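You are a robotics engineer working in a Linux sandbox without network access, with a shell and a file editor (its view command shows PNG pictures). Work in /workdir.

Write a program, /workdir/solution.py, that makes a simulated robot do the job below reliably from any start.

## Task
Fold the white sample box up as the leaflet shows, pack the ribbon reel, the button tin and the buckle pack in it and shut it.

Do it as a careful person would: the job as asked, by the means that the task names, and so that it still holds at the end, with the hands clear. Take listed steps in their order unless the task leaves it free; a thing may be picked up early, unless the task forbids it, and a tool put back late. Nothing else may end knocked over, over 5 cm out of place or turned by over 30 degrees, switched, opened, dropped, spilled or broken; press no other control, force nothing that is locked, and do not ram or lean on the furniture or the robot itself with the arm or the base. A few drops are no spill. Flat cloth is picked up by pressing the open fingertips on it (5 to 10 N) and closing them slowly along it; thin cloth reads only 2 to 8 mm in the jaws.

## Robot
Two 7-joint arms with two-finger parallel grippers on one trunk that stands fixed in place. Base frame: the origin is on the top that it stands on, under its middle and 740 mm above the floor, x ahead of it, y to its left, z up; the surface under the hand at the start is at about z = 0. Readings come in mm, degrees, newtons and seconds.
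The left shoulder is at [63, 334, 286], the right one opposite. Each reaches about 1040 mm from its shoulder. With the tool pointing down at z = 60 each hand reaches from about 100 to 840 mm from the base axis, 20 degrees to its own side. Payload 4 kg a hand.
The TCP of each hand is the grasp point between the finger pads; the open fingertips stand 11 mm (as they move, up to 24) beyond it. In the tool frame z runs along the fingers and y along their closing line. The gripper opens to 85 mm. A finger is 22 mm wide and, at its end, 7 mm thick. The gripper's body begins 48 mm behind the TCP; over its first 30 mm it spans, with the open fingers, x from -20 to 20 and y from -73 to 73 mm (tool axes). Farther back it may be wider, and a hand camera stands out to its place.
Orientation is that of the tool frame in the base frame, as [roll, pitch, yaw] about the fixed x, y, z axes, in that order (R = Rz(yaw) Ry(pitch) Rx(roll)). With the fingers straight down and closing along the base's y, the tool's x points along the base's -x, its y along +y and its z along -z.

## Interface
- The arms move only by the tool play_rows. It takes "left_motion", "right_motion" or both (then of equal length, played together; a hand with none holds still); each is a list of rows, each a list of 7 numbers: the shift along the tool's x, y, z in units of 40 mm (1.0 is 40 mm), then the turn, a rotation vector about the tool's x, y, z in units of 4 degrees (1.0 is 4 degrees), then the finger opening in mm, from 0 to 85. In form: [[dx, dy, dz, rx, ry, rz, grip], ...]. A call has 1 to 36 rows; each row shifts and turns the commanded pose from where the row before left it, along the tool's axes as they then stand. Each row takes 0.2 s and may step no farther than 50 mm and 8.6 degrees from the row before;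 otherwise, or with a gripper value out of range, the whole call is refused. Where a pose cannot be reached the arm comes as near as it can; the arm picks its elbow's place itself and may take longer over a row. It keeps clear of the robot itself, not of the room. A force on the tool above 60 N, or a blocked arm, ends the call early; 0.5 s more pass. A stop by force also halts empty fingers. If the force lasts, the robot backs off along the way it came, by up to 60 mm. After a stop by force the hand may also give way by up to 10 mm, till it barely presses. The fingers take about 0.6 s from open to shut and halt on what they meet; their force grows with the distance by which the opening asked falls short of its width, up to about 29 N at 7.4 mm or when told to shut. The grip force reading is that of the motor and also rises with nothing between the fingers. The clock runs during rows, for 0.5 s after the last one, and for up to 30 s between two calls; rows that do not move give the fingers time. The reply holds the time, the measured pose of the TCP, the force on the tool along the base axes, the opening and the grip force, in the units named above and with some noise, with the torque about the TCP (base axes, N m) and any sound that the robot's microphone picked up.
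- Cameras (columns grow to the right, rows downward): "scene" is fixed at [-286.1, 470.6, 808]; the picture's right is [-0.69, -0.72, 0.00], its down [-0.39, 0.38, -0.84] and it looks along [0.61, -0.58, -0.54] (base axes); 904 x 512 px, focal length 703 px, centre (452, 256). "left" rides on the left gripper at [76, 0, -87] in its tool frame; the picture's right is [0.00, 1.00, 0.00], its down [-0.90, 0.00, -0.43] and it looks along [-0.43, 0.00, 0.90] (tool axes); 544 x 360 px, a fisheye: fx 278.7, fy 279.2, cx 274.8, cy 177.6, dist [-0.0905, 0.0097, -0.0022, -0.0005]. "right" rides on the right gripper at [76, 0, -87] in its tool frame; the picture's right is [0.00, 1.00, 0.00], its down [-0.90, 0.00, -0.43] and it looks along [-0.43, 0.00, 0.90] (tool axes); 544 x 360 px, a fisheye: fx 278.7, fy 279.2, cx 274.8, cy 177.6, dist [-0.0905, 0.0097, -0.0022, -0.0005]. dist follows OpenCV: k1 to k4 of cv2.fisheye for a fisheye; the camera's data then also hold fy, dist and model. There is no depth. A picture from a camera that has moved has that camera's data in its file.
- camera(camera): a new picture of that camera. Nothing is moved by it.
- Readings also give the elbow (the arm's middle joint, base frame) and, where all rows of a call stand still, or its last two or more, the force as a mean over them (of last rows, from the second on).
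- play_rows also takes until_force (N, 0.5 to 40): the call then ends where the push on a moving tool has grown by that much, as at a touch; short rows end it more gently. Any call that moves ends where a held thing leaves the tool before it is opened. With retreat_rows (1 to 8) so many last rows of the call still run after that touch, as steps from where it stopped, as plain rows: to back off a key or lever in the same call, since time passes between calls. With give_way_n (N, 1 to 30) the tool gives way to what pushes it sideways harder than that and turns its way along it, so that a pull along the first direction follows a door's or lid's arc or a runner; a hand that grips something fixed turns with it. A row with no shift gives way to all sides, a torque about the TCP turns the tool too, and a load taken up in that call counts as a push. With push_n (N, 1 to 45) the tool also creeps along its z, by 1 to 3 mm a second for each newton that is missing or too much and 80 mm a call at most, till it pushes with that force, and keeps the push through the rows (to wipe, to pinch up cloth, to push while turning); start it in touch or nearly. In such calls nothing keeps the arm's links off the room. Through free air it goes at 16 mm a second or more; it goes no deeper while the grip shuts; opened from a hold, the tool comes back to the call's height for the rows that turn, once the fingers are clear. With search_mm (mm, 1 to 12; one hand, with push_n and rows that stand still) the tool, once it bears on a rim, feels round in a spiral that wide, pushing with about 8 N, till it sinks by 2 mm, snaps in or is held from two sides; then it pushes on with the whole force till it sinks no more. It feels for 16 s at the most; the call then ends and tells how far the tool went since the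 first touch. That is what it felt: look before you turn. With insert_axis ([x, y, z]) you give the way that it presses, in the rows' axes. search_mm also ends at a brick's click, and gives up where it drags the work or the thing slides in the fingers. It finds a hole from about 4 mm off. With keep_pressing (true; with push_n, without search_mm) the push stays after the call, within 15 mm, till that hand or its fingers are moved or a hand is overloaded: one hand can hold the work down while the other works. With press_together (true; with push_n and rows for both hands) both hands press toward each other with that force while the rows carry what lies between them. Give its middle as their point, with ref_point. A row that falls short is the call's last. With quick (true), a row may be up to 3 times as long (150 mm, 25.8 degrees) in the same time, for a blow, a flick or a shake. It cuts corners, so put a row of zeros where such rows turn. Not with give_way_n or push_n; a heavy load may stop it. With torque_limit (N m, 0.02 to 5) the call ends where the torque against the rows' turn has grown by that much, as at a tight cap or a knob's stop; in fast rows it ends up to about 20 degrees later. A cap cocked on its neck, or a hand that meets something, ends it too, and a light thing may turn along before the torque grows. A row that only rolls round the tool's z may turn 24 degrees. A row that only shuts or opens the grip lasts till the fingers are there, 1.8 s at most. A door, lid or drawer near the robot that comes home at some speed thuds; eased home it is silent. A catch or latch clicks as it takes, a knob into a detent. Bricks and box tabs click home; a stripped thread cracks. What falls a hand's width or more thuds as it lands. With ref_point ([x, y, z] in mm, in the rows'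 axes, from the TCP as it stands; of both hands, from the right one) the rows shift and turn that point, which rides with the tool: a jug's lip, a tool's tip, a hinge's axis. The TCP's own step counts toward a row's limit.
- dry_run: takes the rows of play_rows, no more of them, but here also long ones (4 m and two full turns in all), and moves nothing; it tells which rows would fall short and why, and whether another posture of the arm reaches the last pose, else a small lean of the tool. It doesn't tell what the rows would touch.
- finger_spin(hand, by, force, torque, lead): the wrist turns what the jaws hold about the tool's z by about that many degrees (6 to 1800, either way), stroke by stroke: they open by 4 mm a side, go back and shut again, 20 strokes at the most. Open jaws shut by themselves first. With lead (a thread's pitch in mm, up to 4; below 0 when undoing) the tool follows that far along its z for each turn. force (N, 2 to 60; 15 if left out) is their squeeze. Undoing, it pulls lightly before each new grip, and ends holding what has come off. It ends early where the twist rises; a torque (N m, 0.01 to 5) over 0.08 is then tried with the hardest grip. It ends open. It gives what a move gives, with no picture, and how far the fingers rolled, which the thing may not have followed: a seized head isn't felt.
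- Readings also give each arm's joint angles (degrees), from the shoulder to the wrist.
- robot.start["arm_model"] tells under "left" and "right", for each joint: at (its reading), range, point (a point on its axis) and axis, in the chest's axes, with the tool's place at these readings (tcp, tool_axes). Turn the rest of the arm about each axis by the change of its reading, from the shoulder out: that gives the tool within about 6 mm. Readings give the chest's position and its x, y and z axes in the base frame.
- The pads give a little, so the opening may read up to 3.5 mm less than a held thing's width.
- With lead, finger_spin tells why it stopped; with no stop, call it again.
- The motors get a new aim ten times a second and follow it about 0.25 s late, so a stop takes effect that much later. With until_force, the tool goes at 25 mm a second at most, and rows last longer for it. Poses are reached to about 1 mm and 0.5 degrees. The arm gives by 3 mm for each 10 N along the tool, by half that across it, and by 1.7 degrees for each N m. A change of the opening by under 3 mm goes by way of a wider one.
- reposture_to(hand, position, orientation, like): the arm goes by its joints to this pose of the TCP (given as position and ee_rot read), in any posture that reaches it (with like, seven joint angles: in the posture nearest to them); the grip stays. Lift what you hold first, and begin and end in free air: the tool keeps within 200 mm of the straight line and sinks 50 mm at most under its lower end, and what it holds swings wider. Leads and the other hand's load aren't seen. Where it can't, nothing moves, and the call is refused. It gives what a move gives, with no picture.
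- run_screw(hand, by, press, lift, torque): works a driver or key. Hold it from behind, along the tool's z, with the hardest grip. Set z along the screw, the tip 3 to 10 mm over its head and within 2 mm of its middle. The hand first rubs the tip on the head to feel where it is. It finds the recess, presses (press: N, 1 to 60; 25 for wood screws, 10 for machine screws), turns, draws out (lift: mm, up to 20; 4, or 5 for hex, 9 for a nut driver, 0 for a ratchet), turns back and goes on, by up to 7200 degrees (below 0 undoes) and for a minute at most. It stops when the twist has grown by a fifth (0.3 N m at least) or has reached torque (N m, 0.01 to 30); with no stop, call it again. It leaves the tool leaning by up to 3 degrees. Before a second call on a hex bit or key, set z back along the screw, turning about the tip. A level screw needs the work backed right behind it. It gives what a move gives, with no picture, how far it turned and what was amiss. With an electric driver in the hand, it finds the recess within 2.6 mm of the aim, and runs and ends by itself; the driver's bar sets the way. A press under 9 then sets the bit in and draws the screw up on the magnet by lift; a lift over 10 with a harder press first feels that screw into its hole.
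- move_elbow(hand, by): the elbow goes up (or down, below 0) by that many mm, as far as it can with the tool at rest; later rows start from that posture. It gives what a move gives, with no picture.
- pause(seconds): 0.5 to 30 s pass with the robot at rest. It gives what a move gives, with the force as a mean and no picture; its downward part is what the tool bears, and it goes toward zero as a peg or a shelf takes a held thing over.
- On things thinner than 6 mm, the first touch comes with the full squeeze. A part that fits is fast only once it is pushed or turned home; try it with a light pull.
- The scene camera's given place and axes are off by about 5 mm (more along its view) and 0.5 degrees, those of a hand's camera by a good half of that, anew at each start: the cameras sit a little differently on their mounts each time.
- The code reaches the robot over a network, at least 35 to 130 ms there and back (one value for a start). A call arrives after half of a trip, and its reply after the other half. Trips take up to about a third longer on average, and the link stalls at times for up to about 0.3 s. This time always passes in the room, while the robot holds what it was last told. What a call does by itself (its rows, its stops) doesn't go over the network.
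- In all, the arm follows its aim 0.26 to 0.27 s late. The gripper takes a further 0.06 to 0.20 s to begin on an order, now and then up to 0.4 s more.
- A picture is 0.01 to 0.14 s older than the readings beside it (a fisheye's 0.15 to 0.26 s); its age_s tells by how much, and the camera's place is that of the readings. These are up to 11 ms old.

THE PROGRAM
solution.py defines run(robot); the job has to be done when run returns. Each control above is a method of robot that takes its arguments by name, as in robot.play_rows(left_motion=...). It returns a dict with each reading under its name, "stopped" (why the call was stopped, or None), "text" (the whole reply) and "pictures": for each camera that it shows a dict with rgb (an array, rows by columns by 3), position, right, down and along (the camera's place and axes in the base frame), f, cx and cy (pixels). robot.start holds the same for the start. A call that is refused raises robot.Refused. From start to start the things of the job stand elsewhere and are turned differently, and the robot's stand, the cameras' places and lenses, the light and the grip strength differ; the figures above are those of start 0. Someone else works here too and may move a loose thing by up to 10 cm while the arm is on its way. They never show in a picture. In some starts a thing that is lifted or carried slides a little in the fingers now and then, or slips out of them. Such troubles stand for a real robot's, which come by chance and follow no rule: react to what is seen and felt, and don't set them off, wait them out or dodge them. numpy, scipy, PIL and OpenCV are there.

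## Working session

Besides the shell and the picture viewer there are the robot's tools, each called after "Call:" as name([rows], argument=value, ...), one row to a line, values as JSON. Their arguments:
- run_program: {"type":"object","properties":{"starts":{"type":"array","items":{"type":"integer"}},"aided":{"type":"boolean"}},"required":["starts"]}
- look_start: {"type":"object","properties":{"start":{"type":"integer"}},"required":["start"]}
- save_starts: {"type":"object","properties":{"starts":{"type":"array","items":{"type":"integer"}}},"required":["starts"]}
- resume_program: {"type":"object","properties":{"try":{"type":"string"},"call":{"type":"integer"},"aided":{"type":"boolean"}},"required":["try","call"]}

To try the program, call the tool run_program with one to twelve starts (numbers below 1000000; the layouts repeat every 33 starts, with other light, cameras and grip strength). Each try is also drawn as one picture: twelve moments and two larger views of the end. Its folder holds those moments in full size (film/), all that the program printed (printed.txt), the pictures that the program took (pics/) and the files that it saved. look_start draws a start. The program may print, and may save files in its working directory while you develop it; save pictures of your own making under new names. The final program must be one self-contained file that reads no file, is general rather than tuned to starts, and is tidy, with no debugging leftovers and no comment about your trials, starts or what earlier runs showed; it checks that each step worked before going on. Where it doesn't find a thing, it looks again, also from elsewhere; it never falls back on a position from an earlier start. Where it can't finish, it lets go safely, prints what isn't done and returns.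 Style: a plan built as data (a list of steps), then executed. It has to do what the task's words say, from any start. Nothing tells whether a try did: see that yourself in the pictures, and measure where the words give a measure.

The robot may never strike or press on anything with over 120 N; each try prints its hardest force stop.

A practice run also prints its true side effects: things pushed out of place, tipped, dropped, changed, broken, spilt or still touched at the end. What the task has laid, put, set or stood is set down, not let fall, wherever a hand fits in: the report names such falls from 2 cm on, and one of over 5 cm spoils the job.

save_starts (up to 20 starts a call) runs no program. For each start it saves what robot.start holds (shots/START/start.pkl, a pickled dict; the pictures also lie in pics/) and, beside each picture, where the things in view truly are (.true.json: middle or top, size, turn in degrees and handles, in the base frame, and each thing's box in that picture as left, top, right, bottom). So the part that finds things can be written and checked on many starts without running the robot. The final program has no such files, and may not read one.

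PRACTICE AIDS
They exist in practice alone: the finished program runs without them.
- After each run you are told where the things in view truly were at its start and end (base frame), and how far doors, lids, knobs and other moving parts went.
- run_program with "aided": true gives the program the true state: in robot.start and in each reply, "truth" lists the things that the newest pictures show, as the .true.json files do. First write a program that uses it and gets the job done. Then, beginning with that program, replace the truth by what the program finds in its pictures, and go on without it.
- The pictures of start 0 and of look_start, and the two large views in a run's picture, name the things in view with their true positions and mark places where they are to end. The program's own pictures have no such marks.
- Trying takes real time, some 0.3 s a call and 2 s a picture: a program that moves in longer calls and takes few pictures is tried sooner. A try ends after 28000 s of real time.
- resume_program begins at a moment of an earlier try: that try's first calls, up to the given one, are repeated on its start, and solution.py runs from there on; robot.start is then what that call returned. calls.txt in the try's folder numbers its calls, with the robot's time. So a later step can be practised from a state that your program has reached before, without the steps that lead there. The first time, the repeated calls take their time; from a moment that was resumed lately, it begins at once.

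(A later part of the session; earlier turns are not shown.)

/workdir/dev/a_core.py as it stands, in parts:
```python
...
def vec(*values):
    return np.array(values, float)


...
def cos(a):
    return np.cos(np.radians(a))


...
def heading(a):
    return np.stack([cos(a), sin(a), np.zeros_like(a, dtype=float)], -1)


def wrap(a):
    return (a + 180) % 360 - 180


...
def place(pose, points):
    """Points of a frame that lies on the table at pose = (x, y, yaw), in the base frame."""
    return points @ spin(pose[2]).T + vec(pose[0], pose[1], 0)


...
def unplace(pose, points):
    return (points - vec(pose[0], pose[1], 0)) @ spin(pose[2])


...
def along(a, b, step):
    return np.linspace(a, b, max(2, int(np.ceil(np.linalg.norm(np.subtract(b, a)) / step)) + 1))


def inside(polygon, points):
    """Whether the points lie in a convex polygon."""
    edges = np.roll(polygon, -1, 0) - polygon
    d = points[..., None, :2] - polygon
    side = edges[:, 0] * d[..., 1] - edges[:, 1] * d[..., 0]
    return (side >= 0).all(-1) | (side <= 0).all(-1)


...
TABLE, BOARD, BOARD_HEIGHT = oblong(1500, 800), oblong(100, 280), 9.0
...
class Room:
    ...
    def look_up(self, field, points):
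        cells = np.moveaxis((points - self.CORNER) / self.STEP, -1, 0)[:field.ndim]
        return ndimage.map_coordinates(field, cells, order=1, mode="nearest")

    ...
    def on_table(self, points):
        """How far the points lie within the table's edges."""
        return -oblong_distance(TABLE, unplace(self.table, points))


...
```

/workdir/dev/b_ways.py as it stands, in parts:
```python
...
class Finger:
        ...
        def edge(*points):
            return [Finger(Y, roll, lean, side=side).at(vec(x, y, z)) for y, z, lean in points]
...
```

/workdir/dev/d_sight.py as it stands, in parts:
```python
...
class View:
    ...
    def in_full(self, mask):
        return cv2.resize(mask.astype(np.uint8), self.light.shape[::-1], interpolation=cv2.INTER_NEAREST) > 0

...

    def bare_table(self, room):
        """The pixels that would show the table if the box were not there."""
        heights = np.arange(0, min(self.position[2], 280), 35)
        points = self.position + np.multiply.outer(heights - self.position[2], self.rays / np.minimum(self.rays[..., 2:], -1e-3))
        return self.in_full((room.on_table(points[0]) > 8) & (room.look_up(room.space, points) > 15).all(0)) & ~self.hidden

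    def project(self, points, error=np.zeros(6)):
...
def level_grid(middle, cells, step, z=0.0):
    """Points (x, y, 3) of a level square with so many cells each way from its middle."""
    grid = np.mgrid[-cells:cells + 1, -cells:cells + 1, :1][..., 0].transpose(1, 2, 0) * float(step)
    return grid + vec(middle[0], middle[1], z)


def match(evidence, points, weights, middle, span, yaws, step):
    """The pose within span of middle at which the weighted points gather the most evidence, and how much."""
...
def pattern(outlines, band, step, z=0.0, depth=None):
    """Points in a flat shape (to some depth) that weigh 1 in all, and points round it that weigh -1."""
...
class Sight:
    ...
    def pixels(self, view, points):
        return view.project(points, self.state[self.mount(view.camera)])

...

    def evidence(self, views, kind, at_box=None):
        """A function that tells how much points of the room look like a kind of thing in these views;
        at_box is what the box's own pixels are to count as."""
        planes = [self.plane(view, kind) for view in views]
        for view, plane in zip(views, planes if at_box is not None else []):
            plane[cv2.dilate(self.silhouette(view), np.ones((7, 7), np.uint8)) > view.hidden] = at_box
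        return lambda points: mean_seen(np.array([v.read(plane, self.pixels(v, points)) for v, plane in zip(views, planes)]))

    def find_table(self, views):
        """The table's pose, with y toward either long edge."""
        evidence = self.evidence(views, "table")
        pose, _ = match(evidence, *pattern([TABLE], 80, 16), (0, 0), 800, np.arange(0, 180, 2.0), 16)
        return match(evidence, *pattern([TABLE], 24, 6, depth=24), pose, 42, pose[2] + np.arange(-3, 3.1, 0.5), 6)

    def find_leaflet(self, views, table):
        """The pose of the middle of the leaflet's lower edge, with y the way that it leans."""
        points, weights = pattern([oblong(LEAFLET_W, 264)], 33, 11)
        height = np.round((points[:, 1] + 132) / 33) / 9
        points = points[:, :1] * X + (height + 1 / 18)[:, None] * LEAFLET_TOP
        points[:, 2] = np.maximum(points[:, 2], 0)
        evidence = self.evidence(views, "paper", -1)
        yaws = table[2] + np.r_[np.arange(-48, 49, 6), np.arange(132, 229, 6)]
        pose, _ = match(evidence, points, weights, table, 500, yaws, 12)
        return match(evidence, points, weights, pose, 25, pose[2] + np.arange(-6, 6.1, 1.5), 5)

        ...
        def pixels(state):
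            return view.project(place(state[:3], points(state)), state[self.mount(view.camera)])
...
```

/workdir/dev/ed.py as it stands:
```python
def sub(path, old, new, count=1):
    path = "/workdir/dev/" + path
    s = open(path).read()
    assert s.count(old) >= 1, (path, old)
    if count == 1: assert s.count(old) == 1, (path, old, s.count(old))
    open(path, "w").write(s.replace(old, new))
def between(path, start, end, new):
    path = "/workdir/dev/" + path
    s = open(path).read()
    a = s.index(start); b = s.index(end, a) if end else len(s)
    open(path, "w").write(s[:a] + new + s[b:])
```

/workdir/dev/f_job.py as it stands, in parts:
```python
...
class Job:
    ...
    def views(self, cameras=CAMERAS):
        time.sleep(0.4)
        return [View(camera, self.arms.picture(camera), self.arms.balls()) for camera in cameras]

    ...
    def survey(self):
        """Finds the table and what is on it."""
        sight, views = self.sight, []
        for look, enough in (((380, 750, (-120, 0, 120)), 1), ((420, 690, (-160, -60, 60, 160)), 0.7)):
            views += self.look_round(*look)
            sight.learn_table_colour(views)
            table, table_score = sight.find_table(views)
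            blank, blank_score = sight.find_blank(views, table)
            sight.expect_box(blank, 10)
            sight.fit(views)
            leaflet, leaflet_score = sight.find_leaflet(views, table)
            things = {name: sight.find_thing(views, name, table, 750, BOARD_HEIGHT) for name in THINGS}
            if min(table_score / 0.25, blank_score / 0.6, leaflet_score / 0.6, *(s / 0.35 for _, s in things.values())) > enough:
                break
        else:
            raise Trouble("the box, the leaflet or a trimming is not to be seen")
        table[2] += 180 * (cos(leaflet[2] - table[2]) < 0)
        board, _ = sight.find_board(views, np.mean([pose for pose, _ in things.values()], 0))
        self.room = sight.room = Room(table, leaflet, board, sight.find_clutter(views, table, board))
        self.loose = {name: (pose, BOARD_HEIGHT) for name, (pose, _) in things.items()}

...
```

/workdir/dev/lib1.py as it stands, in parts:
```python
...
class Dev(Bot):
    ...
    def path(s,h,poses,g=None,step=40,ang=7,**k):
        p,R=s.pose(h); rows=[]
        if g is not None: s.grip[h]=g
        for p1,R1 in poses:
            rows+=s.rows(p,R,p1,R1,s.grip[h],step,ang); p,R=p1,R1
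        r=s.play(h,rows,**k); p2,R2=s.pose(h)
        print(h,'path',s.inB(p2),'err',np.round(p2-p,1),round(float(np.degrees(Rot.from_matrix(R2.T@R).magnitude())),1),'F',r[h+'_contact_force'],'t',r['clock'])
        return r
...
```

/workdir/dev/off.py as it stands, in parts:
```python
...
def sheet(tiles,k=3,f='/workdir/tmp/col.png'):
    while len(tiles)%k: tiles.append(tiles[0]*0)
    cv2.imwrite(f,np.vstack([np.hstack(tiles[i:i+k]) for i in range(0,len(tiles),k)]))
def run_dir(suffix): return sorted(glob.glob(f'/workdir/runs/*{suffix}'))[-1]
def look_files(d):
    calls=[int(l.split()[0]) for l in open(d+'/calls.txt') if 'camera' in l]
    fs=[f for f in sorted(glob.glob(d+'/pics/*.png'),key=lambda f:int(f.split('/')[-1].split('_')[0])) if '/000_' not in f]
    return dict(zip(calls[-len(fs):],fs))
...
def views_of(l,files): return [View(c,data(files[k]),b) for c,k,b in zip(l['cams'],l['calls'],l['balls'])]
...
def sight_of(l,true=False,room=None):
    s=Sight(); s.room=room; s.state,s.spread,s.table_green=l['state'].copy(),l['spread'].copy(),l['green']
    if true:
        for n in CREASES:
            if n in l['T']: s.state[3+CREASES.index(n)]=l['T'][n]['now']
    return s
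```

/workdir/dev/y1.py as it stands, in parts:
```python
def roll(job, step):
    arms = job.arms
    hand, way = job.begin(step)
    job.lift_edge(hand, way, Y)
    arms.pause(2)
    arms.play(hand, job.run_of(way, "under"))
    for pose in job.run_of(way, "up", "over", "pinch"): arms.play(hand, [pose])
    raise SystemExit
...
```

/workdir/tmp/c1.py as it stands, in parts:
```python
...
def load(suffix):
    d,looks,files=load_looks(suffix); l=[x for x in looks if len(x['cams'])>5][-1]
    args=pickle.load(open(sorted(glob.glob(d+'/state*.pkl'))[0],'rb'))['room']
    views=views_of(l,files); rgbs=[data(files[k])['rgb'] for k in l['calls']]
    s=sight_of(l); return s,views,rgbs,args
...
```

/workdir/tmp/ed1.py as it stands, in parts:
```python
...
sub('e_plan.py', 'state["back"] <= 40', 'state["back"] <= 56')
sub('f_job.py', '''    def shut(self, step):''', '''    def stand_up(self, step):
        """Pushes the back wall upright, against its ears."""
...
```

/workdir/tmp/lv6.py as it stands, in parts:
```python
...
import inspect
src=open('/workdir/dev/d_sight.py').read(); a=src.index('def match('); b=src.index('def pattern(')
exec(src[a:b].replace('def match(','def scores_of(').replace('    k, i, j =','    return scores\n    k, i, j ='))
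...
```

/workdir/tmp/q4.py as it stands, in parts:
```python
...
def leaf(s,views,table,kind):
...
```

```bash
cd /workdir; cat > tmp/v77.py <<'E'
import sys; sys.path.insert(0,'/workdir/dev')
from off import *
d=run_dir(sys.argv[1]); L=pickle.load(open(d+'/looks.pkl','rb')); files=look_files(d); S=pickle.load(open(sorted(glob.glob(d+'/state*.pkl'))[0],'rb'))
l=L[0]; V=views_of(l,files); s=sight_of(L[1]); table,leaf=S['room'][:2]
print(table,leaf,[x['T'].keys() for x in L[:1]])
tiles=[]
for v,k in zip(V,l['calls']):
    im=cv2.imread(files[k])
    for P,col in ((place(table,np.c_[TABLE,np.zeros(4)]),(0,255,0)),(place(leaf,np.array([[-210,0,0],[210,0,0],[210,135,265],[-210,135,265.]])),(0,0,255))):
        for a,b in zip(P,np.roll(P,-1,0)):
            pts=along(a,b,12); ok=(pts-v.position)@v.axes[2]>0.3*np.linalg.norm(pts-v.position,axis=1)
            for p in s.pixels(v,pts)[ok]: cv2.circle(im,tuple(p.astype(int)),1,col,-1)
    tiles.append(cv2.resize(im,(544,360)))
sheet(tiles)
E
python3 tmp/v77.py 086_start77
```

```text
[-48. 214.  90.] [-272.   397.   142.5] [dict_keys(['box', 'ribbon reel', 'inside', 'button tin', 'buckle pack', 'right side', 'right front ear', 'right back ear', 'trimmings board', 'front', 'top', 'right wing', 'inner', 'back'])]
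```

View /workdir/tmp/col.png

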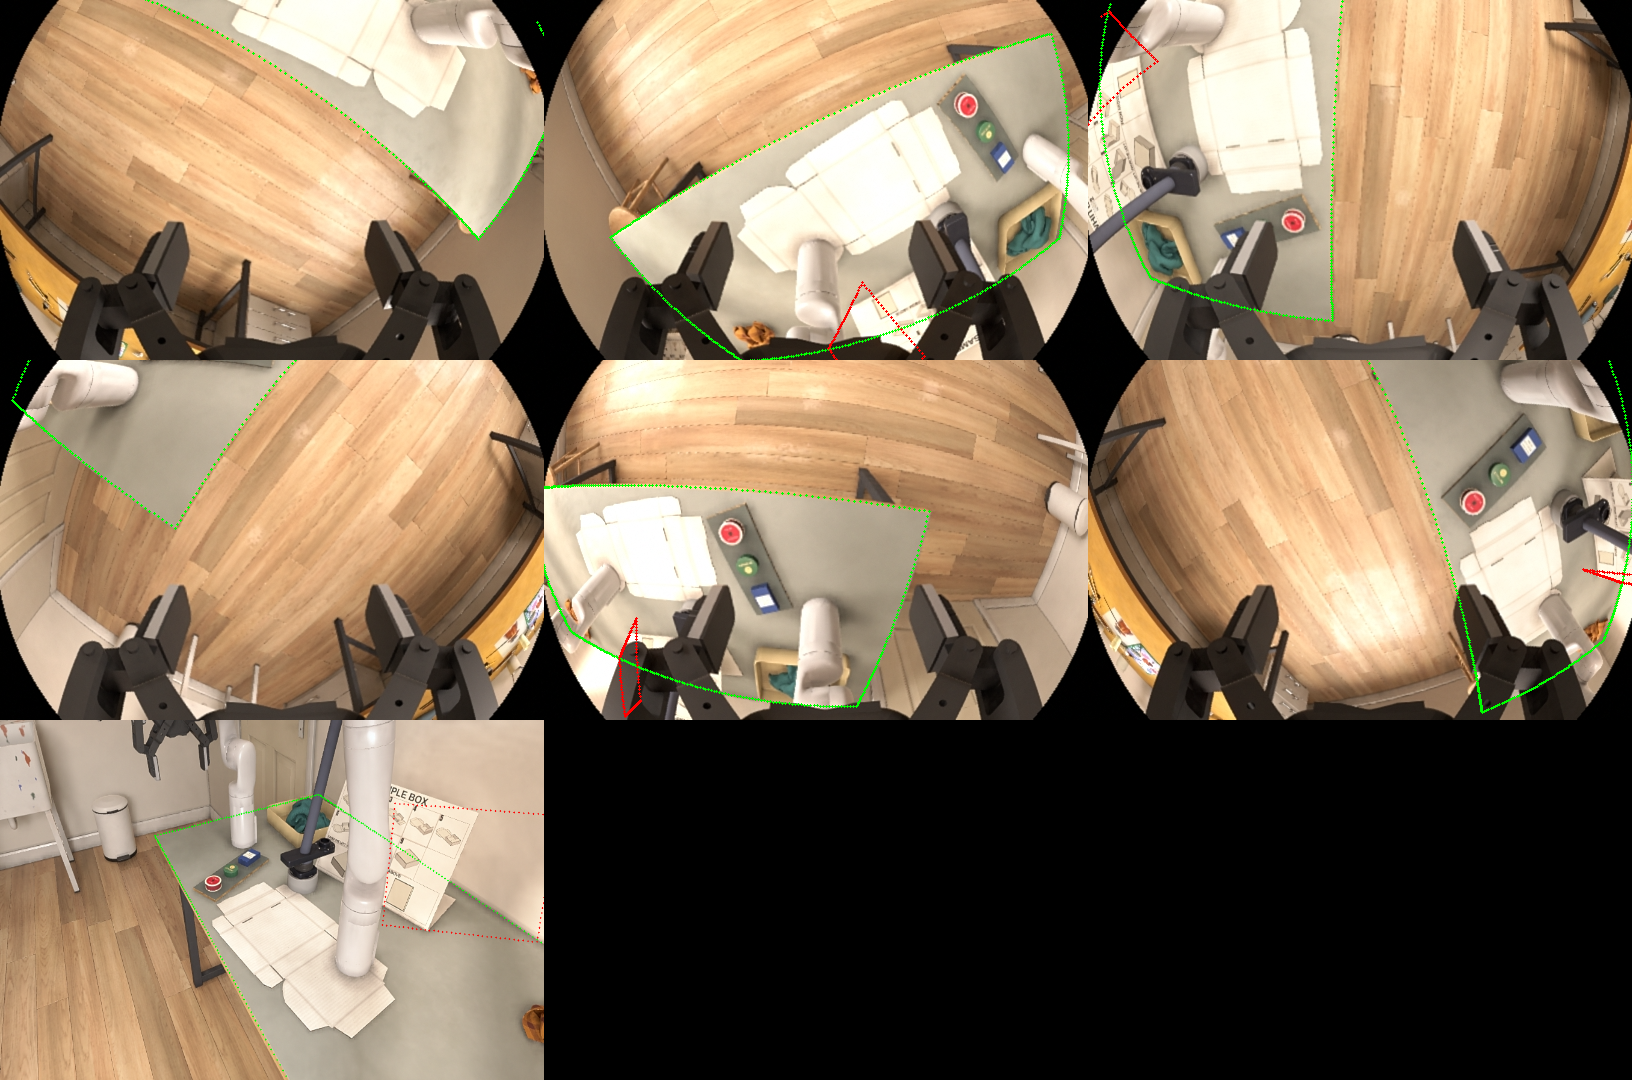

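```bash
cd /workdir; cat > tmp/lv8.py <<'E'
import sys; sys.path.insert(0,'/workdir/dev')
from off import *
rows={}
for f in glob.glob('/workdir/tmp/lf_*.pkl'):
    A,B,D,near,far,ok,G,yaws,true,table=pickle.load(open(f,'rb')); n=int(f[16:-4])
    t=table.copy(); t[2]+=180*(cos(true[2]-t[2])<0)
    rows.setdefault(n%33,[]).append(f"{n}:{unplace(t,true*vec(1,1,0))[:2].round()} {wrap(true[2]-t[2]):.0f}")
for k in sorted(rows): print(k,*rows[k])
E
python3 tmp/lv8.py; cat dev/z_dev.py | head -170
```

```text
0 66:[-55.  40.] 17 99:[-62.  41.] 17
1 100:[-93.  77.] 4 67:[-100.   70.] 4
2 68:[-107.   46.] -7 101:[-101.   40.] -7
3 69:[-15.   8.] -3 201:[-15.   8.] -3 102:[-15.   8.] -3
4 70:[-44.  17.] -10 37:[-31.  21.] -10
5 71:[40. 67.] 14
6 204:[-17.  -8.] -2 39:[-34.  -8.] -2
7 40:[46. 64.] 12 73:[35. 66.] 12
8 74:[30. -0.] -4 41:[30. -0.] -4
9 108:[-78.  82.] -20 75:[-84.  86.] -20
10 76:[-139.   94.] -12 109:[-139.   94.] -12
11 77:[183. 224.] 52 44:[-62.  98.] 15
12 45:[-39.  63.] 14 78:[-44.  59.] 14
13 79:[-25.  40.] 8 46:[-19.  52.] 8
14 80:[-76.  56.] 4 113:[-76.  50.] 4 47:[-76.  50.] 4
15 48:[43. 52.] 16 81:[43. 52.] 16
16 82:[-149.  101.] -21
17 83:[-37.  81.] -2 116:[-38.  60.] -2
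18 51:[-84.  27.] -7 84:[-90.  31.] -7
19 85:[ 2. 74.] 5 52:[ 7. 74.] 4
20 53:[19. 35.] 15 86:[20. 37.] 16
21 87:[-131.   74.] -18 54:[-128.   77.] -18
22 121:[-73.  61.] -20 88:[-72.  68.] -20
23 56:[-10.  81.] 8 89:[ 7. 48.] 12
24 90:[-46.  41.] 4 57:[-42.  36.] 4
25 91:[-72.  85.] 13
26 59:[-1. -1.] 4 92:[-4.  2.] 4
27 93:[-122.   95.] 2
28 94:[-126.   83.] 1 61:[-126.   83.] 1
29 62:[-112.   30.] -17 95:[-117.   34.] -16 128:[-108.   34.] -16
30 96:[-70.  95.] 13 63:[-76.  95.] 13
31 130:[-65.  73.] 5 97:[-68.  69.] 4 64:[-69.  77.] 5
32 131:[-82.   0.] 11 65:[-78.  -4.] 11 98:[-90.   0.] 11


# ================================================================ development glue
import pickle, base64, traceback, sys
np.set_printoptions(precision=1, suppress=True, linewidth=220)
SHORT = {"front wall": "front", "wall top": "top", "inner wall": "inner", "back wall": "back", "lid flap": "flap",
         "left lid wing": "left wing", "right lid wing": "right wing", "": "box"}
LOG, LOOKS, DEV = open("log.txt", "w"), [], {}
def log(*a): print(*a, file=LOG, flush=True)
def abbr(n): return ''.join(w[0] for w in n.split()) if ' ' in n else n


class Spy:
    def __init__(self, robot, count=0):
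        self.r, self.count, self.T, self.Refused, self.start, self.told, self.pics = robot, count, {}, robot.Refused, robot.start, {}, []
        self.keep(robot.start)

    def keep(self, reply):
        self.seen = set()
        for t in reply.get("truth") or []:
            n = t["name"].replace("white sample box", "").strip()
            self.T[SHORT.get(n, n)] = t
            self.seen.add(SHORT.get(n, n))

    def true_box(self):
        b = self.T.get("box")
        return vec(*b["centre"][:2], b["yaw"]) if b else None

    def __getattr__(self, name):
        def call(**k):
            reply = getattr(self.r, name)(**k)
            self.count += 1
            self.keep(reply)
            if name == "dry_run":
                if "short" in reply["text"] or not DEV.get("dry"): log("  DRY", reply["text"][:200]); DEV["dry"] = 1
                return reply
            if name == "camera":
                self.pics.append(self.count)
                return reply
            job = DEV["job"]; f = sys._getframe(1); names = []
            while f and len(names) < 3:
                if f.f_code.co_name not in ("play", "shift", "wrapped", "call"): names.append(f.f_code.co_name)
                f = f.f_back
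            s = f"  [{self.count} t{reply['clock']:.0f}] {'<'.join(names[:2])}"
            for hand in HANDS:
                if hand + "_motion" in k or name == "pause" and not (job.held and job.held[0] == hand):
                    F = vec(*reply.get(hand + "_mean force", reply[hand + "_contact_force"]))
                    s += f" {hand[0].upper()}{unplace(job.box, vec(*reply[hand + '_position']))} F{F @ spin(job.box[2])} g{reply[hand + '_finger_gap']:.0f}"
            off = [round(np.linalg.norm(posture(h, vec(*reply[h + '_position'])[None], Rotation.from_euler('xyz', reply[h + '_ee_rot'], degrees=True).as_matrix()[None])[1][0] - reply[h + '_elbow'])) for h in HANDS]
            if max(off) > 60 or name == "move_elbow": s += f" E{off[0]}/{off[1]}"
            for h in HANDS:
                if h + "_motion" in k or k.get("hand") == h:
                    q = vec(*reply[h + "_joint angles"])
                    if q[1] < 3 or abs(q[2]) > 45 or DEV.get("joints"): s += f" J{np.round(q).astype(int)}"
            if job.held: s += f" H{reply[job.held[0] + '_contact_force'][2]:.0f}"
            if reply.get("heard"): s += f" HEARD {reply['heard']}"
            if reply.get("stopped"): s += " touch" if "as was asked" in reply["stopped"] else " STOP " + reply["stopped"][:110]
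            m = re.search(r"\(row[^)]*short[^)]*\)", reply["text"]) or re.search(r".{0,50}(short|could not|can't).{0,50}", reply["text"])
            if m: s += " TEXT " + m[0][:90]; DEV["short"] = DEV.get("short", 0) + 1
            if "would meet" in reply["text"]:
                keep, job.arms.reply = job.arms.reply, reply
                a, b = (job.arms.centres(h)[0] for h in HANDS); job.arms.reply = keep
                G = cdist(a, b) - ARM_RADII - ARM_RADII[:, None]; s += f" BALLS {G.min():.0f} {np.unravel_index(G.argmin(), G.shape)}".replace("np.int64", "")
                s += " elbow off " + str([round(np.linalg.norm(posture(h, *(x[None] for x in (vec(*reply[h + '_position']), Rotation.from_euler('xyz', reply[h + '_ee_rot'], degrees=True).as_matrix())))[1][0] - reply[h + '_elbow'])) for h in HANDS])
            ch = {n: t["now"] for n, t in self.T.items() if "now" in t and abs(t["now"] - self.told.get(n, 0)) > 1.5}
            self.told.update(ch)
            s += " | " + " ".join(f"{abbr(n)}={a:.0f}" for n, a in ch.items())
            if "box" in self.seen:
                b = self.true_box()
                if np.abs(b - self.told.get("_", 0)).max() > 2.5: s += f" box{b}"; self.told["_"] = b
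                if self.T["box"]["tilt"] > 1: s += f" tilt{self.T['box']['tilt']}"
            log(s)
            return reply
        return call


def wrap_method(cls, name, before=None, after=None):
    plain = getattr(cls, name)
    def wrapped(self, *a, **k):
        token = before(self, *a, **k) if before else None
        try:
            out = plain(self, *a, **k)
        except (Trouble, Moved) as e:
            if not getattr(e, "told", 0): e.told = 1; log(f"!! {name}: {type(e).__name__} {e}"); DEV["troubles"].append(f"{DEV['spy'].count}:{DEV.get('step')}:{str(e)[:40] or 'moved'}")
            raise
        if after: after(self, out, token, *a, **k)
        return out
    setattr(cls, name, wrapped)


def before_fit(sight, views):
    spy = DEV["spy"]
    LOOKS.append(dict(count=spy.count, calls=[v.call for v in views], cams=[v.camera for v in views], balls=[v.balls for v in views], state=sight.state.copy(), spread=sight.spread.copy(),
                      green=dict(sight.table_green), T=dict(spy.T), seen=set(spy.seen), step=DEV.get("step")))
    return sight.box
def after_fit(sight, out, old, views):
    spy = DEV["spy"]; b = spy.true_box(); s = f"  fit@{spy.count} share {out[0]:.2f} n{out[1]} moved{sight.box - old} sd{np.sqrt(np.diag(sight.spread)[:3])}"
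    if b is not None and "box" in spy.seen:
        e = sight.box - b; e[2] = wrap(e[2]); s += f" ERR{e}"; DEV["err"].append(np.hypot(*e[:2]))
        s += " " + " ".join(f"{abbr(n)}:{a:.0f}/{spy.T[n]['now']:.0f}" for n, a in sight.angles.items() if n in spy.seen and abs(a - spy.T[n]["now"]) > 6)
    log(s)
wrap_method(Sight, "fit", before_fit, after_fit)
wrap_method(Sight, "favours", None, lambda s, out, t, *a: log(f"  favours {out:.2f}"))
wrap_method(Sight, "search", lambda s, *a: s.box, lambda s, out, t, *a: log(f"  search moved {s.box - t}"))
def after_likely(s, out, t, views, cands):
    if cands: log("  likeliest", out, "true", {n: round(DEV["spy"].T[n]["now"]) for n in cands[0] if n in DEV["spy"].T})
wrap_method(Sight, "likeliest", None, after_likely)
def after_thing(s, out, t, views, name, *a):
    T = DEV["spy"].T.get(name)
    log(f"  find {name}@{DEV['spy'].count} {out[0]} score {out[1]:.2f}", T and f"true {T['centre']} yaw {T['yaw']} tilt {T['tilt']}")
wrap_method(Sight, "find_thing", None, after_thing)
def after_view(v, out, t, camera, data, balls): v.call, v.balls = DEV["spy"].count, balls
wrap_method(View, "__init__", None, after_view)
def before_step(job, step):
    DEV["step"] = abbr(step.name) + step.action[:2]; log(f"== {step} at call {DEV['spy'].count}, box {job.box}")
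for action in ("fold", "tuck_in", "curl", "lock", "swing_up", "stand_up", "shut", "pack"): wrap_method(Job, action, before_step)
def before_slide(job, legs):
    DEV["step"] = "slide"; DEV["slides"] += 1; log("== slide", *[f"{h} {g.P[-1]} {p[0]}->{p[-1]} ({len(p)})" for h, g, p in legs])
wrap_method(Job, "slide", before_slide)
def save_state(job, todo):
    spy = DEV["spy"]
    state = dict(count=spy.count, T=spy.T, clock=job.arms.reply['clock'], sight={k: v for k, v in job.sight.__dict__.items() if k != 'room'}, room=DEV["room"], angles=job.angles, loose=job.loose, packed=job.packed,
                 placed=job.placed, held=job.held and job.held[0], gap=job.arms.gap, todo=[str(s) for s in todo])
    pickle.dump(state, open(f"state{spy.count:04d}.pkl", "wb")); pickle.dump(LOOKS, open("looks.pkl", "wb"))
    if DEV.get("until") and DEV["until"](job, todo): raise SystemExit
wrap_method(Job, "next_step", save_state)
def keep_room(room, *a): DEV["room"] = a
wrap_method(Room, "__init__", keep_room)
final_run, plain_init, plain_survey, plain_plan = run, Job.__init__, Job.survey, make_plan


def run(robot):
    global make_plan
    def misfit(t):
        T, now = pickle.loads(base64.b64decode(STATE[t]))["T"], Spy(robot).T
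        return abs(t - robot.start["clock"]) / 10 + np.mean([np.linalg.norm(np.subtract(T[n]["centre"], now[n]["centre"])) for n in now if n in T and "centre" in T[n]] or [0])
    state = pickle.loads(base64.b64decode(STATE[min(STATE, key=misfit)])) if STATE and robot.start["clock"] > 1 else None
    spy = Spy(robot, state["count"] if state else 0)
    DEV.update(spy=spy, troubles=[], err=[0], slides=0)
    def init(job, robot):
        plain_init(job, robot); DEV["job"] = job
        if state:
            spy.T = {**state["T"], **spy.T}
            job.sight.__dict__.update(state["sight"]); job.room = job.sight.room = Room(*state["room"]); job.arms.gap = state["gap"]
            job.angles, job.loose, job.packed, job.placed = (state[k] for k in ("angles", "loose", "packed", "placed"))
            job.held = state["held"] and (state["held"], None)
            job.survey = lambda: None
    Job.__init__ = init
    if state: make_plan = lambda: [s for s in plain_plan() if str(s) in state["todo"] or s.action == "stand_up" and "pack: ribbon reel" in state["todo"] and state["angles"].get("back", 0) < 25]
    try:
        final_run(spy)
    except SystemExit:
        pass
    except Exception:
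        log(traceback.format_exc()); print(traceback.format_exc()[-500:])
    pickle.dump(LOOKS, open("looks.pkl", "wb"))
    print(f"calls {spy.count} t{DEV['job'].arms.reply['clock']:.0f} cpu{time.process_time():.0f} slides {DEV['slides']} maxerr {max(DEV['err']):.1f} short {DEV.get('short', 0)}", *DEV["troubles"][:8], sep="; ")
```

```bash
cd /workdir; cat > tmp/lv9.py <<'E'
import sys; sys.path.insert(0,'/workdir/dev')
from off import *
R={}
for f in glob.glob('/workdir/tmp/lf_*.pkl'):
    A,B,D,near,far,ok,G,yaws,true,table=pickle.load(open(f,'rb')); n=f[16:-4]
    if n=='77':
        true=np.r_[place(table,vec(-62,98,0))[:2],table[2]+15]
        near=(np.linalg.norm(G[...,:2]-true[:2],axis=-1)<70)[None]&(abs(wrap(yaws-true[2]))<20)[:,None,None]
        far=(np.linalg.norm(G[...,:2]-true[:2],axis=-1)>110)[None]|(abs(wrap(yaws-true[2]))>30)[:,None,None]
    side=(cos(yaws-true[2])>0)[:,None,None]
    away=np.array([(G-table*vec(1,1,0)+96*heading(y+90))@heading(table[2]+90)*np.sign(cos(y-table[2]))>0 for y in yaws])
    for name,C in dict(D=D,Dside=D-9*~side,Dsideok=D-9*~side-9*~ok,Daway=D-9*~away,Dawayok=D-9*~away-9*~ok,Aside=A-9*~side-9*~ok,AD=(A+D)/2-9*~side-9*~ok).items():
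        k,i,j=np.unravel_index(np.where(far,C,-9).argmax(),C.shape); e=unplace(true,G[i,j])
        k2,i2,j2=np.unravel_index(np.where(near,C,-9).argmax(),C.shape); e2=unplace(true,G[i2,j2])
        R.setdefault(name,[]).append((C[near].max()-C[far].max(),C[near].max(),n,f"({e[0]:.0f},{e[1]:.0f},{wrap(yaws[k]-true[2]):.0f})",np.hypot(*e2[:2])))
for name,r in R.items():
    r.sort(); print(name,f"median margin {np.median([x[0] for x in r]):.2f} scores {np.sort([x[1] for x in r])[[0,1,2,5,10,30]].round(2).tolist()} err {np.mean([x[4] for x in r]):.0f} max {max(x[4] for x in r):.0f}",*[f"{x[2]}:{x[0]:.2f}{x[3]}" for x in r[:5]])
E
python3 tmp/lv9.py
cat > tmp/lv10.py <<'E'
import sys; sys.path.insert(0,'/workdir/dev')
from off import *
seen=set(); ds=[]
for d in sorted(glob.glob('/workdir/runs/0[789]*'))[::-1]:
    fs=sorted(glob.glob(d+'/state0*.pkl')); n=d.split('start')[-1]
    if not fs or int(fs[0][-8:-4])>45 or n in seen or not glob.glob(d+'/pics/*.png') or int(d.split('/')[-1][:3])<79: continue
    seen.add(n); ds.append((d,n,fs))
out=[]
for d,n,fs in ds[int(sys.argv[1])::2]:
    L=pickle.load(open(d+'/looks.pkl','rb')); files=look_files(d); S=pickle.load(open(fs[0],'rb'))
    l=L[0]; V=views_of(l,files); s=sight_of(L[1]); s.state=S['sight']['state']; table=S['room'][0]
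    g=place(table,np.mgrid[-600:601:20,440:561:20,:1][...,0].transpose(1,2,0)*vec(1,1,1)); h=place(table,np.mgrid[-600:601:20,440:561:20,:1][...,0].transpose(1,2,0)*vec(1,-1,1))
    e=s.evidence(V,'coloured'); a=s.evidence(V,'anything')
    out.append((round(float(e(h).mean()-e(g).mean()),2),n,round(float(e(g).mean()),2),round(float(a(g).mean()),2)))
print(sorted(out)[:6])
E
python3 tmp/lv10.py 0 & python3 tmp/lv10.py 1; wait
```

```text
D median margin 0.31 scores [0.58, 0.61, 0.74, 0.8, 0.88, 0.95] err 14 max 55 44:0.05(-48,48,159) 77:0.10(82,-74,33) 201:0.13(16,137,171) 52:0.15(65,-8,-178) 204:0.16(111,3,20)
Dside median margin 0.31 scores [0.58, 0.61, 0.74, 0.8, 0.88, 0.95] err 14 max 55 77:0.10(82,-74,33) 44:0.12(-90,-65,-21) 201:0.13(115,32,21) 204:0.16(111,3,20) 113:0.17(-62,-94,-10)
Dsideok median margin 0.31 scores [0.58, 0.61, 0.74, 0.8, 0.88, 0.95] err 14 max 55 77:0.10(82,-74,33) 44:0.12(-90,-65,-21) 201:0.13(115,32,21) 204:0.16(111,3,20) 113:0.17(-62,-94,-10)
Daway median margin 0.31 scores [0.58, 0.61, 0.74, 0.8, 0.88, 0.95] err 14 max 55 77:0.10(82,-74,33) 44:0.12(-90,-65,-21) 201:0.13(115,32,21) 52:0.15(65,-8,-178) 204:0.16(111,3,20)
Dawayok median margin 0.31 scores [0.58, 0.61, 0.74, 0.8, 0.88, 0.95] err 14 max 55 77:0.10(82,-74,33) 44:0.12(-90,-65,-21) 201:0.13(115,32,21) 52:0.15(65,-8,-178) 204:0.16(111,3,20)
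Aside median margin 0.31 scores [0.49, 0.53, 0.65, 0.71, 0.76, 0.87] err 17 max 66 77:0.02(106,-30,27) 44:0.05(81,-74,33) 52:0.10(-211,4,-52) 201:0.10(117,-2,15) 204:0.13(111,3,20)
AD median margin 0.33 scores [0.53, 0.57, 0.68, 0.76, 0.81, 0.91] err 15 max 55 77:0.06(106,-30,27) 44:0.09(81,-74,33) 201:0.12(115,32,21) 204:0.15(111,3,20) 96:0.17(127,-29,23)
[(0.68, '100', 0.0, 1.0), (0.68, '52', 0.03, 1.0), (0.75, '61', 0.04, 1.0), (0.76, '77', 0.03, 0.81), (0.78, '73', 0.0, 1.0), (0.8, '102', 0.0, 1.0)]
[(0.5, '92', 0.0, 1.0), (0.54, '41', 0.0, 1.0), (0.56, '67', 0.03, 1.0), (0.63, '71', 0.06, 1.0), (0.68, '39', 0.0, 1.0), (0.78, '108', 0.0, 1.0)]
```

```bash
cd /workdir; cat > tmp/ed5.py <<'E'
import sys; sys.path.insert(0,'/workdir/dev')
from ed import *
sub('d_sight.py','''    def bare_table(self, room):
        """The pixels that would show the table if the box were not there."""
        heights = np.arange(0, min(self.position[2], 280), 35)
        points = self.position + np.multiply.outer(heights - self.position[2], self.rays / np.minimum(self.rays[..., 2:], -1e-3))
        return self.in_full((room.on_table(points[0]) > 8) & (room.look_up(room.space, points) > 15).all(0)) & ~self.hidden
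''','''    def landing(self, heights):
        """Where the rays come down to a height, or to each of several."""
        return self.position + np.multiply.outer(heights - self.position[2], self.rays / np.minimum(self.rays[..., 2:], -1e-3))

    def bare_table(self, room):
        """The pixels that would show the table if the box were not there."""
        points = self.landing(np.arange(0, min(self.position[2], 280), 35))
        return self.in_full((room.on_table(points[0]) > 8) & (room.look_up(room.space, points) > 15).all(0)) & ~self.hidden
''')
sub('d_sight.py','''    def evidence(self, views, kind, at_box=None):
        """A function that tells how much points of the room look like a kind of thing in these views;
        at_box is what the box's own pixels are to count as."""
        planes = [self.plane(view, kind) for view in views]
''','''    def evidence(self, views, kind, at_box=None, table=None):
        """A function that tells how much points of the room look like a kind of thing in these views.
        at_box is what the box's own pixels are to count as; given a table, only what is seen against it counts."""
        planes = [self.plane(view, kind) for view in views]
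        for view, plane in zip(views, planes if table is not None else []):
            plane *= view.in_full(inside(TABLE, unplace(table, view.landing(0))))
''')
sub('d_sight.py','''        """The table's pose, with y toward either long edge."""
        evidence = self.evidence(views, "table")
        pose, _ = match(evidence, *pattern([TABLE], 80, 16), (0, 0), 800, np.arange(0, 180, 2.0), 16)
''','''        """The table's pose, with y toward the wall: the floor shows beyond the other long edge."""
        evidence = self.evidence(views, "table")
        pose, _ = match(evidence, *pattern([TABLE], 80, 16), (0, 0), 800, np.arange(0, 180, 2.0), 16)
        beyond = level_grid((0, 0), 10, 1) * vec(60, 6, 0) + (TABLE[:, 1].max() + 100) * Y
        behind, before = (self.evidence(views, "coloured")(place(pose, side * beyond)).mean() for side in (1, -1))
        pose[2] += 180 * (behind > before)
''')
sub('d_sight.py','''        evidence = self.evidence(views, "paper", -1)
        yaws = table[2] + np.r_[np.arange(-48, 49, 6), np.arange(132, 229, 6)]
        pose, _ = match(evidence, points, weights, table, 500, yaws, 12)
''','''        evidence = self.evidence(views, "paper", -1, table)
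        pose, _ = match(evidence, points, weights, table, 400, table[2] + np.arange(-42, 43, 6), 12)
''')
sub('f_job.py','''((420, 690, (-160, -60, 60, 160)), 0.7)):''','''((420, 690, (-160, -60, 60, 160)), 0.6)):''')
sub('f_job.py','''leaflet_score / 0.6,''','''leaflet_score / 0.78,''')
sub('f_job.py','''        table[2] += 180 * (cos(leaflet[2] - table[2]) < 0)
''','')
E
python3 tmp/ed5.py
cat > tmp/lv11.py <<'E'
import sys; sys.path.insert(0,'/workdir/dev')
from off import *
seen=set(); ds=[]
for d in sorted(glob.glob('/workdir/runs/0[789]*'))[::-1]:
    fs=sorted(glob.glob(d+'/state0*.pkl')); n=d.split('start')[-1]
    if not fs or int(fs[0][-8:-4])>45 or n in seen or not glob.glob(d+'/pics/*.png') or int(d.split('/')[-1][:3])<79: continue
    seen.add(n); ds.append((d,n,fs))
out=[]
for d,n,fs in ds[int(sys.argv[1])::2]:
    L=pickle.load(open(d+'/looks.pkl','rb')); files=look_files(d); S=pickle.load(open(fs[0],'rb'))
    l=L[0]; V=views_of(l,files); s=sight_of(L[1]); s.state=S['sight']['state']
    table,ts=s.find_table(V); leaf,ls=s.find_leaflet(V,table)
    T=next((x['T']['sample box leaflet'] for x in L if 'sample box leaflet' in x['T']),None)
    true=np.r_[place(vec(*T['centre'][:2],T['yaw']),-94*Y)[:2],T['yaw']] if T else S['room'][1]
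    e=np.r_[unplace(true,leaf*vec(1,1,0))[:2],wrap(leaf[2]-true[2])]
    out.append((-np.linalg.norm(e*vec(1,1,3.6)),f"{n}{'' if T else '?'}:{e.round()} s{ls:.2f} dT{wrap(table[2]-S['room'][0][2]):.0f} v{[len(x['cams']) for x in L[:2]]}",ls,abs(wrap(table[2]-S['room'][0][2]))))
out.sort(); print(*[o[1] for o in out[:7]],sep='\n'); print(len(out),'low',sum(o[2]<0.78 for o in out),'table turn',max(o[3] for o in out))
E
python3 tmp/lv11.py 0 & python3 tmp/lv11.py 1; wait; grep -n "" runs/097_start204/calls.txt | sed -n '330,520p' | cut -c1-110 | awk 'NR%1==0' | head -5; wc -l runs/097_start204/calls.txt; tail -5 runs/097_start204/calls.txt | cut -c1-200; cat runs/097_start204/printed.txt
```

```text
77?:[-269.  110.  -39.] s0.62 dT0 v[7, 3]
44:[-42. -30. -10.] s0.75 dT0 v[7, 3]
52:[ 19. -28.   8.] s0.79 dT-0 v[7, 3]
96:[  6. -21.  -6.] s0.79 dT0 v[7, 3]
46:[-13. -20.   2.] s0.90 dT0 v[7, 3]
82:[13. -6.  4.] s0.97 dT0 v[7, 3]
63:[  1. -15.  -4.] s0.92 dT0 v[7, 3]
33 low 3 table turn 0.5
85:[ 11. -52.  -2.] s0.93 dT0 v[7, 3]
80:[ -4. -44.   0.] s0.83 dT0 v[7, 3]
79:[ 36. -18.   4.] s0.93 dT0 v[7, 3]
113:[-17. -32.   4.] s0.89 dT0 v[7, 3]
47:[ -9. -16.   2.] s0.91 dT0 v[7, 3]
90:[11. -7.  2.] s1.03 dT0 v[7, 3]
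83:[-3. -7.  4.] s1.02 dT0 v[7, 3]
34 low 0 table turn 0.5
295 runs/097_start204/calls.txt
291 413.8 s play_rows
292 414.6 s play_rows
293 416.6 s play_rows
294 417.8 s play_rows
295 419.4 s move_elbow
Stopped: the right hand was stopped on its way.  Not done: tuck in: left back ear, tuck in: right back ear, curl: front, lock: front, fold: left wing, fold: right wing, fold: flap, swing up: back, stand up: back, pack: ribbon reel, pack: button tin, pack: buckle pack, shut: lid.
```

```bash
cd /workdir; awk '{printf "%s:%s:%s ", $1,$2,substr($4,1,4) (($4=="camera")?"":"")} END{print ""}' runs/097_start204/calls.txt | cut -c1500-5000; cat > solution.py <<'E'
def run(robot):
    s = robot.start
    print(s.get("stopped"))
    print(s["text"][:1500])
E
```

```text
:play 113:161.4:play 114:162.2:play 115:166.8:paus 116:168.4:play 117:168.9:came 118:169.0:came 119:169.1:came 120:172.6:play 121:174.7:play 122:175.9:move 123:176.4:came 124:176.5:came 125:176.6:came 126:177.1:dry_ 127:178.1:play 128:182.3:play 129:185.9:paus 130:187.8:play 131:188.3:came 132:188.4:came 133:188.6:came 134:192.0:play 135:195.1:play 136:197.5:play 137:198.0:came 138:198.1:came 139:198.2:came 140:198.7:dry_ 141:199.8:play 142:204.0:play 143:207.6:paus 144:209.4:play 145:209.9:came 146:210.0:came 147:210.1:came 148:212.9:play 149:214.1:play 150:215.3:play 151:215.8:came 152:215.9:came 153:216.0:came 154:217.4:play 155:218.2:play 156:219.7:play 157:221.1:play 158:221.9:play 159:222.8:play 160:226.0:play 161:228.7:move 162:231.7:play 163:233.2:move 164:235.4:play 165:236.2:play 166:237.1:play 167:237.9:play 168:240.1:play 169:240.6:came 170:243.6:play 171:246.9:move 172:249.9:play 173:250.4:came 174:250.9:came 175:253.6:play 176:254.4:play 177:254.9:came 178:255.0:came 179:255.1:came 180:256.6:play 181:257.4:play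 182:258.9:play 183:260.3:play 184:261.1:play 185:264.1:play 186:266.2:move 187:269.7:play 188:270.6:move 189:271.4:play 190:272.2:play 191:273.0:play 192:273.9:play 193:275.8:play 194:276.3:came 195:279.3:play 196:282.1:move 197:284.1:play 198:284.6:came 199:285.1:came 200:287.3:play 201:287.8:came 202:287.9:came 203:288.0:came 204:289.5:play 205:290.3:play 206:291.9:play 207:293.4:play 208:294.2:play 209:297.2:play 210:299.3:move 211:302.9:play 212:303.8:move 213:304.7:play 214:305.6:play 215:306.4:play 216:307.2:play 217:309.8:play 218:310.3:came 219:313.3:play 220:316.4:move 221:319.0:play 222:319.5:came 223:320.1:came 224:323.0:play 225:323.8:play 226:324.3:came 227:324.4:came 228:324.5:came 229:325.9:play 230:326.7:play 231:327.5:play 232:329.0:play 233:330.4:play 234:331.2:play 235:334.3:play 236:336.3:move 237:340.1:play 238:341.2:move 239:342.1:play 240:342.9:play 241:343.7:play 242:344.7:play 243:347.2:play 244:347.7:came 245:350.7:play 246:353.8:move 247:356.2:play 248:357.4:move 249:357.9:came 250:358.4:came 251:360.9:play 252:361.4:came 253:361.6:came 254:361.7:came 255:363.2:play 256:364.0:play 257:365.5:play 258:366.9:play 259:367.7:play 260:370.7:play 261:372.5:move 262:375.6:play 263:376.5:move 264:377.3:play 265:378.1:play 266:379.0:play 267:379.8:play 268:382.0:play 269:382.5:came 270:385.6:play 271:388.5:move 272:391.1:play 273:391.6:came 274:392.1:came 275:394.7:play 276:395.5:play 277:396.1:came 278:396.2:came 279:396.3:came 280:397.7:play 281:398.5:play 282:400.0:play 283:401.4:play 284:402.2:play 285:405.3:play 286:406.8:move 287:410.4:play 288:411.3:move 289:412.2:play 290:413.0:play 291:413.8:play 292:414.6:play 293:416.6:play 294:417.8:play 295:419.4:move 
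```

View /workdir/runs/097_start204/film.png

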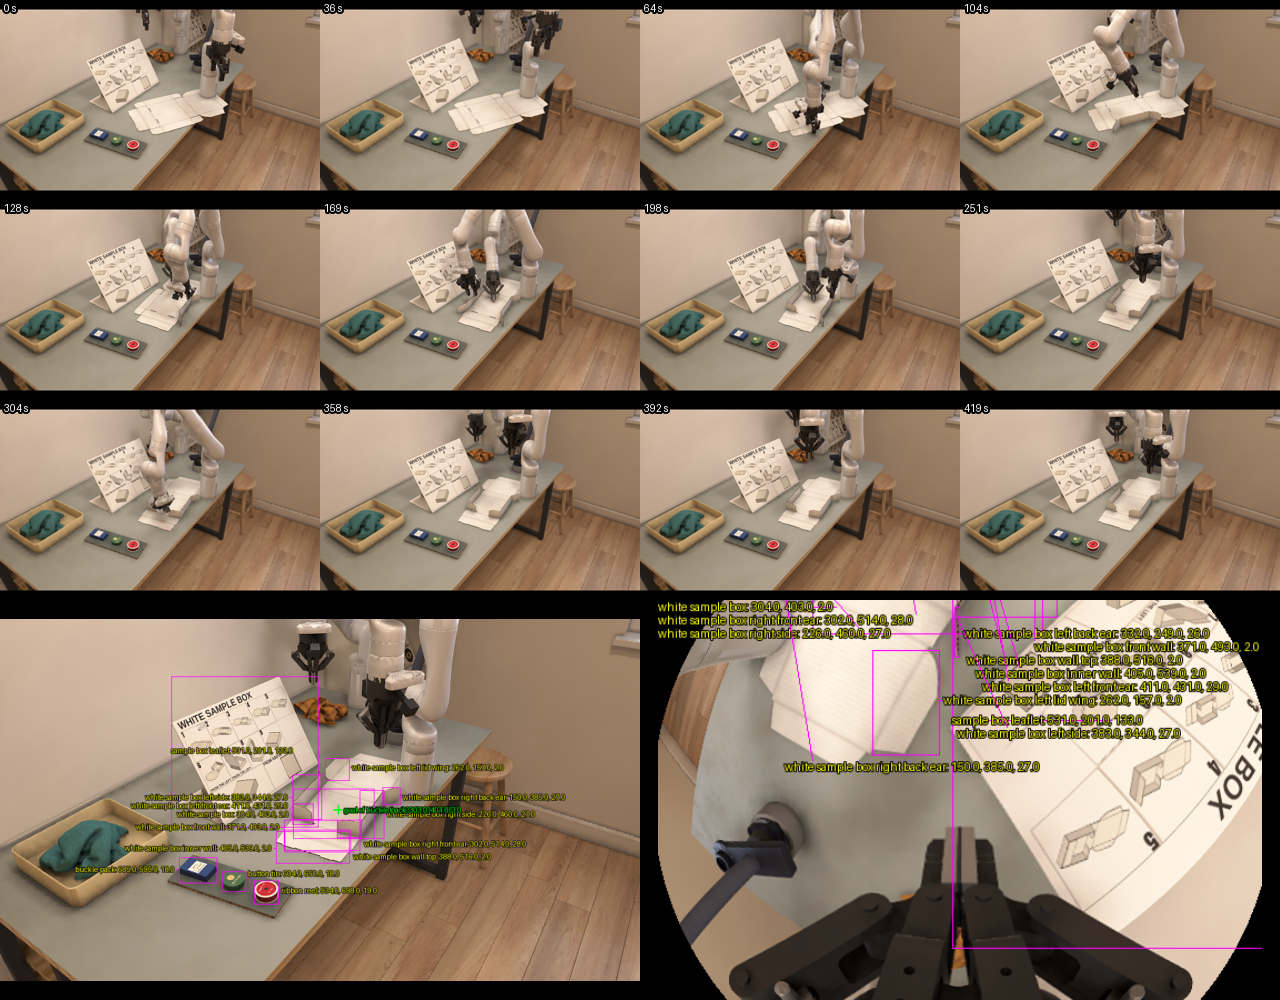

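Call:
resume_program(try="097_start204", call=164, aided=true)

```text
start 204: the program ran to its end; ended at 235 s after 0 calls; force stops 0; side effects: trim box is still touched; picture: runs/099_start204/film.png
truly, at the start (base frame, mm): white sample box middle [327.0, 454.0, 2.0], turned 103.0 degrees; ribbon reel middle [534.0, 698.0, 19.0], turned -124.0 degrees; white sample box inside top [326.0, 454.0, 3.0], turned 103.0 degrees; button tin middle [604.0, 650.0, 18.0], turned -124.0 degrees; buckle pack middle [685.0, 595.0, 18.0], turned -124.0 degrees; white sample box right back ear middle [191.0, 547.0, 2.0], turned to 0.0 degrees (shut 90.0, open 0.0); sample box leaflet middle [531.0, 201.0, 133.0], turned -137.0 degrees; white sample box right side middle [299.0, 573.0, 2.0], turned to 0.0 degrees (shut 90.0, open 0.0); white sample box right lid wing middle [85.0, 512.0, 2.0], turned to 0.0 degrees (shut 90.0, open 0.0); white sample box back wall middle [218.0, 428.0, 2.0], turned to -0.0 degrees (shut 90.0, open 0.0); white sample box right front ear middle [409.0, 599.0, 2.0], turned to -0.0 degrees (shut 90.0, open 0.0); white sample box lid middle [114.0, 404.0, 2.0], turned to -0.0 degrees (shut 90.0, open 0.0); white sample box lid flap middle [14.0, 380.0, 2.0], turned to 0.0 degrees (shut 90.0, open 0.0); checked neckerchief middle [228.0, -255.0, 21.0]
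truly, at the end (base frame, mm): white sample box middle [305.0, 402.0, 2.0], turned 143.0 degrees; ribbon reel middle [534.0, 698.0, 19.0], turned -124.0 degrees; white sample box inside top [304.0, 401.0, 3.0], turned 143.0 degrees; button tin middle [604.0, 650.0, 18.0], turned -124.0 degrees; buckle pack middle [685.0, 595.0, 18.0], turned -124.0 degrees; white sample box front wall middle [372.0, 493.0, 2.0], turned to 0.1 degrees (shut 90.0, open 0.0); white sample box right front ear middle [303.0, 514.0, 28.0], turned to 79.7 degrees (shut 90.0, open 0.0); white sample box left front ear middle [412.0, 431.0, 29.0], turned to 83.7 degrees (shut 90.0, open 0.0); white sample box wall top middle [390.0, 516.0, 2.0], turned to 0.2 degrees (shut 90.0, open 0.0); white sample box right side middle [227.0, 460.0, 27.0], turned to 88.7 degrees (shut 90.0, open 0.0); white sample box left side middle [384.0, 344.0, 27.0], turned to 86.4 degrees (shut 90.0, open 0.0); white sample box inner wall middle [406.0, 539.0, 2.0], turned to -0.0 degrees (shut 90.0, open 0.0); white sample box left back ear middle [333.0, 249.0, 26.0], turned to -33.2 degrees (shut 90.0, open 0.0); white sample box back wall middle [239.0, 312.0, 2.0], turned to 0.0 degrees (shut 90.0, open 0.0); sample box leaflet middle [531.0, 201.0, 133.0], turned -137.0 degrees; white sample box right back ear middle [151.0, 385.0, 27.0], turned to -35.6 degrees (shut 90.0, open 0.0)
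truly, parts that move: white sample box right back ear turns from 90 (shut) to 0 (open) degrees: 0 at the start, -69.3 to 0.1 on the way, -35.6 at the end; white sample box right side turns from 90 (shut) to 0 (open) degrees: 0 at the start, 0 to 158.2 on the way, 88.7 at the end; white sample box right lid wing turns from 90 (shut) to 0 (open) degrees: 0 at the start, 0 to 0.1 on the way, 0.1 at the end; white sample box back wall turns from 90 (shut) to 0 (open) degrees: -0 at the start, -0.2 to 0.5 on the way, 0 at the end; white sample box right front ear turns from 90 (shut) to 0 (open) degrees: -0 at the start, -69.3 to 141.9 on the way, 79.7 at the end; white sample box lid turns from 90 (shut) to 0 (open) degrees: -0 at the start, -0.6 to 0.1 on the way, -0 at the end; white sample box lid flap turns from 90 (shut) to 0 (open) degrees: 0 at the start, 0 to 0 on the way, 0 at the end; white sample box left back ear turns from 90 (shut) to 0 (open) degrees: 0 at the start, -68.2 to 0.4 on the way, -33.2 at the end
None
clock: 235.4
left_position: [335.5, 449.1, 27.3]
left_ee_rot: [-172.3, 8.3, 128.6]
left_contact_force: [-0.4, 0.0, 36.7]
left_still pressing with: 38
left_moment: [0.19, 0.17, -0.03]
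left_finger_gap: 0.0
left_grip_force: 30.4
left_joint angles: [-24.0, 35.1, 11.9, 128.4, -34.0, 28.7, -62.2]
left_elbow: [278.3, 435.0, 630.2]
right_position: [357.4, 268.5, 140.9]
right_ee_rot: [177.5, -7.6, 92.4]
right_contact_force: [0.7, -1.5, 0.4]
right_moment: [0.02, 0.03, 0.0]
right_finger_gap: 0.0
right_grip_force: 31.9
right_joint angles: [39.9, 79.4, -98.8, 56.1, -90.9, -95.8, 175.5]
right_elbow: [381.6, -74.3, 367.2]
right hand out of reach, approached as far as the arm can: row 4 (row 4: joint 7 at its end (1 is at the shoulder); short by 6.0 mm and 8.0 degrees)
right joints allow a turn about the tool's z of: [350.0, 0.0]
chest position: [-0.2, -0.0, 285.8]
chest axes: [[1.0, 0.0, 0.0004], [0.0, 1.0, 0.0006], [-0.0004, -0.0006, 1.0]]
stops so far: 1
```

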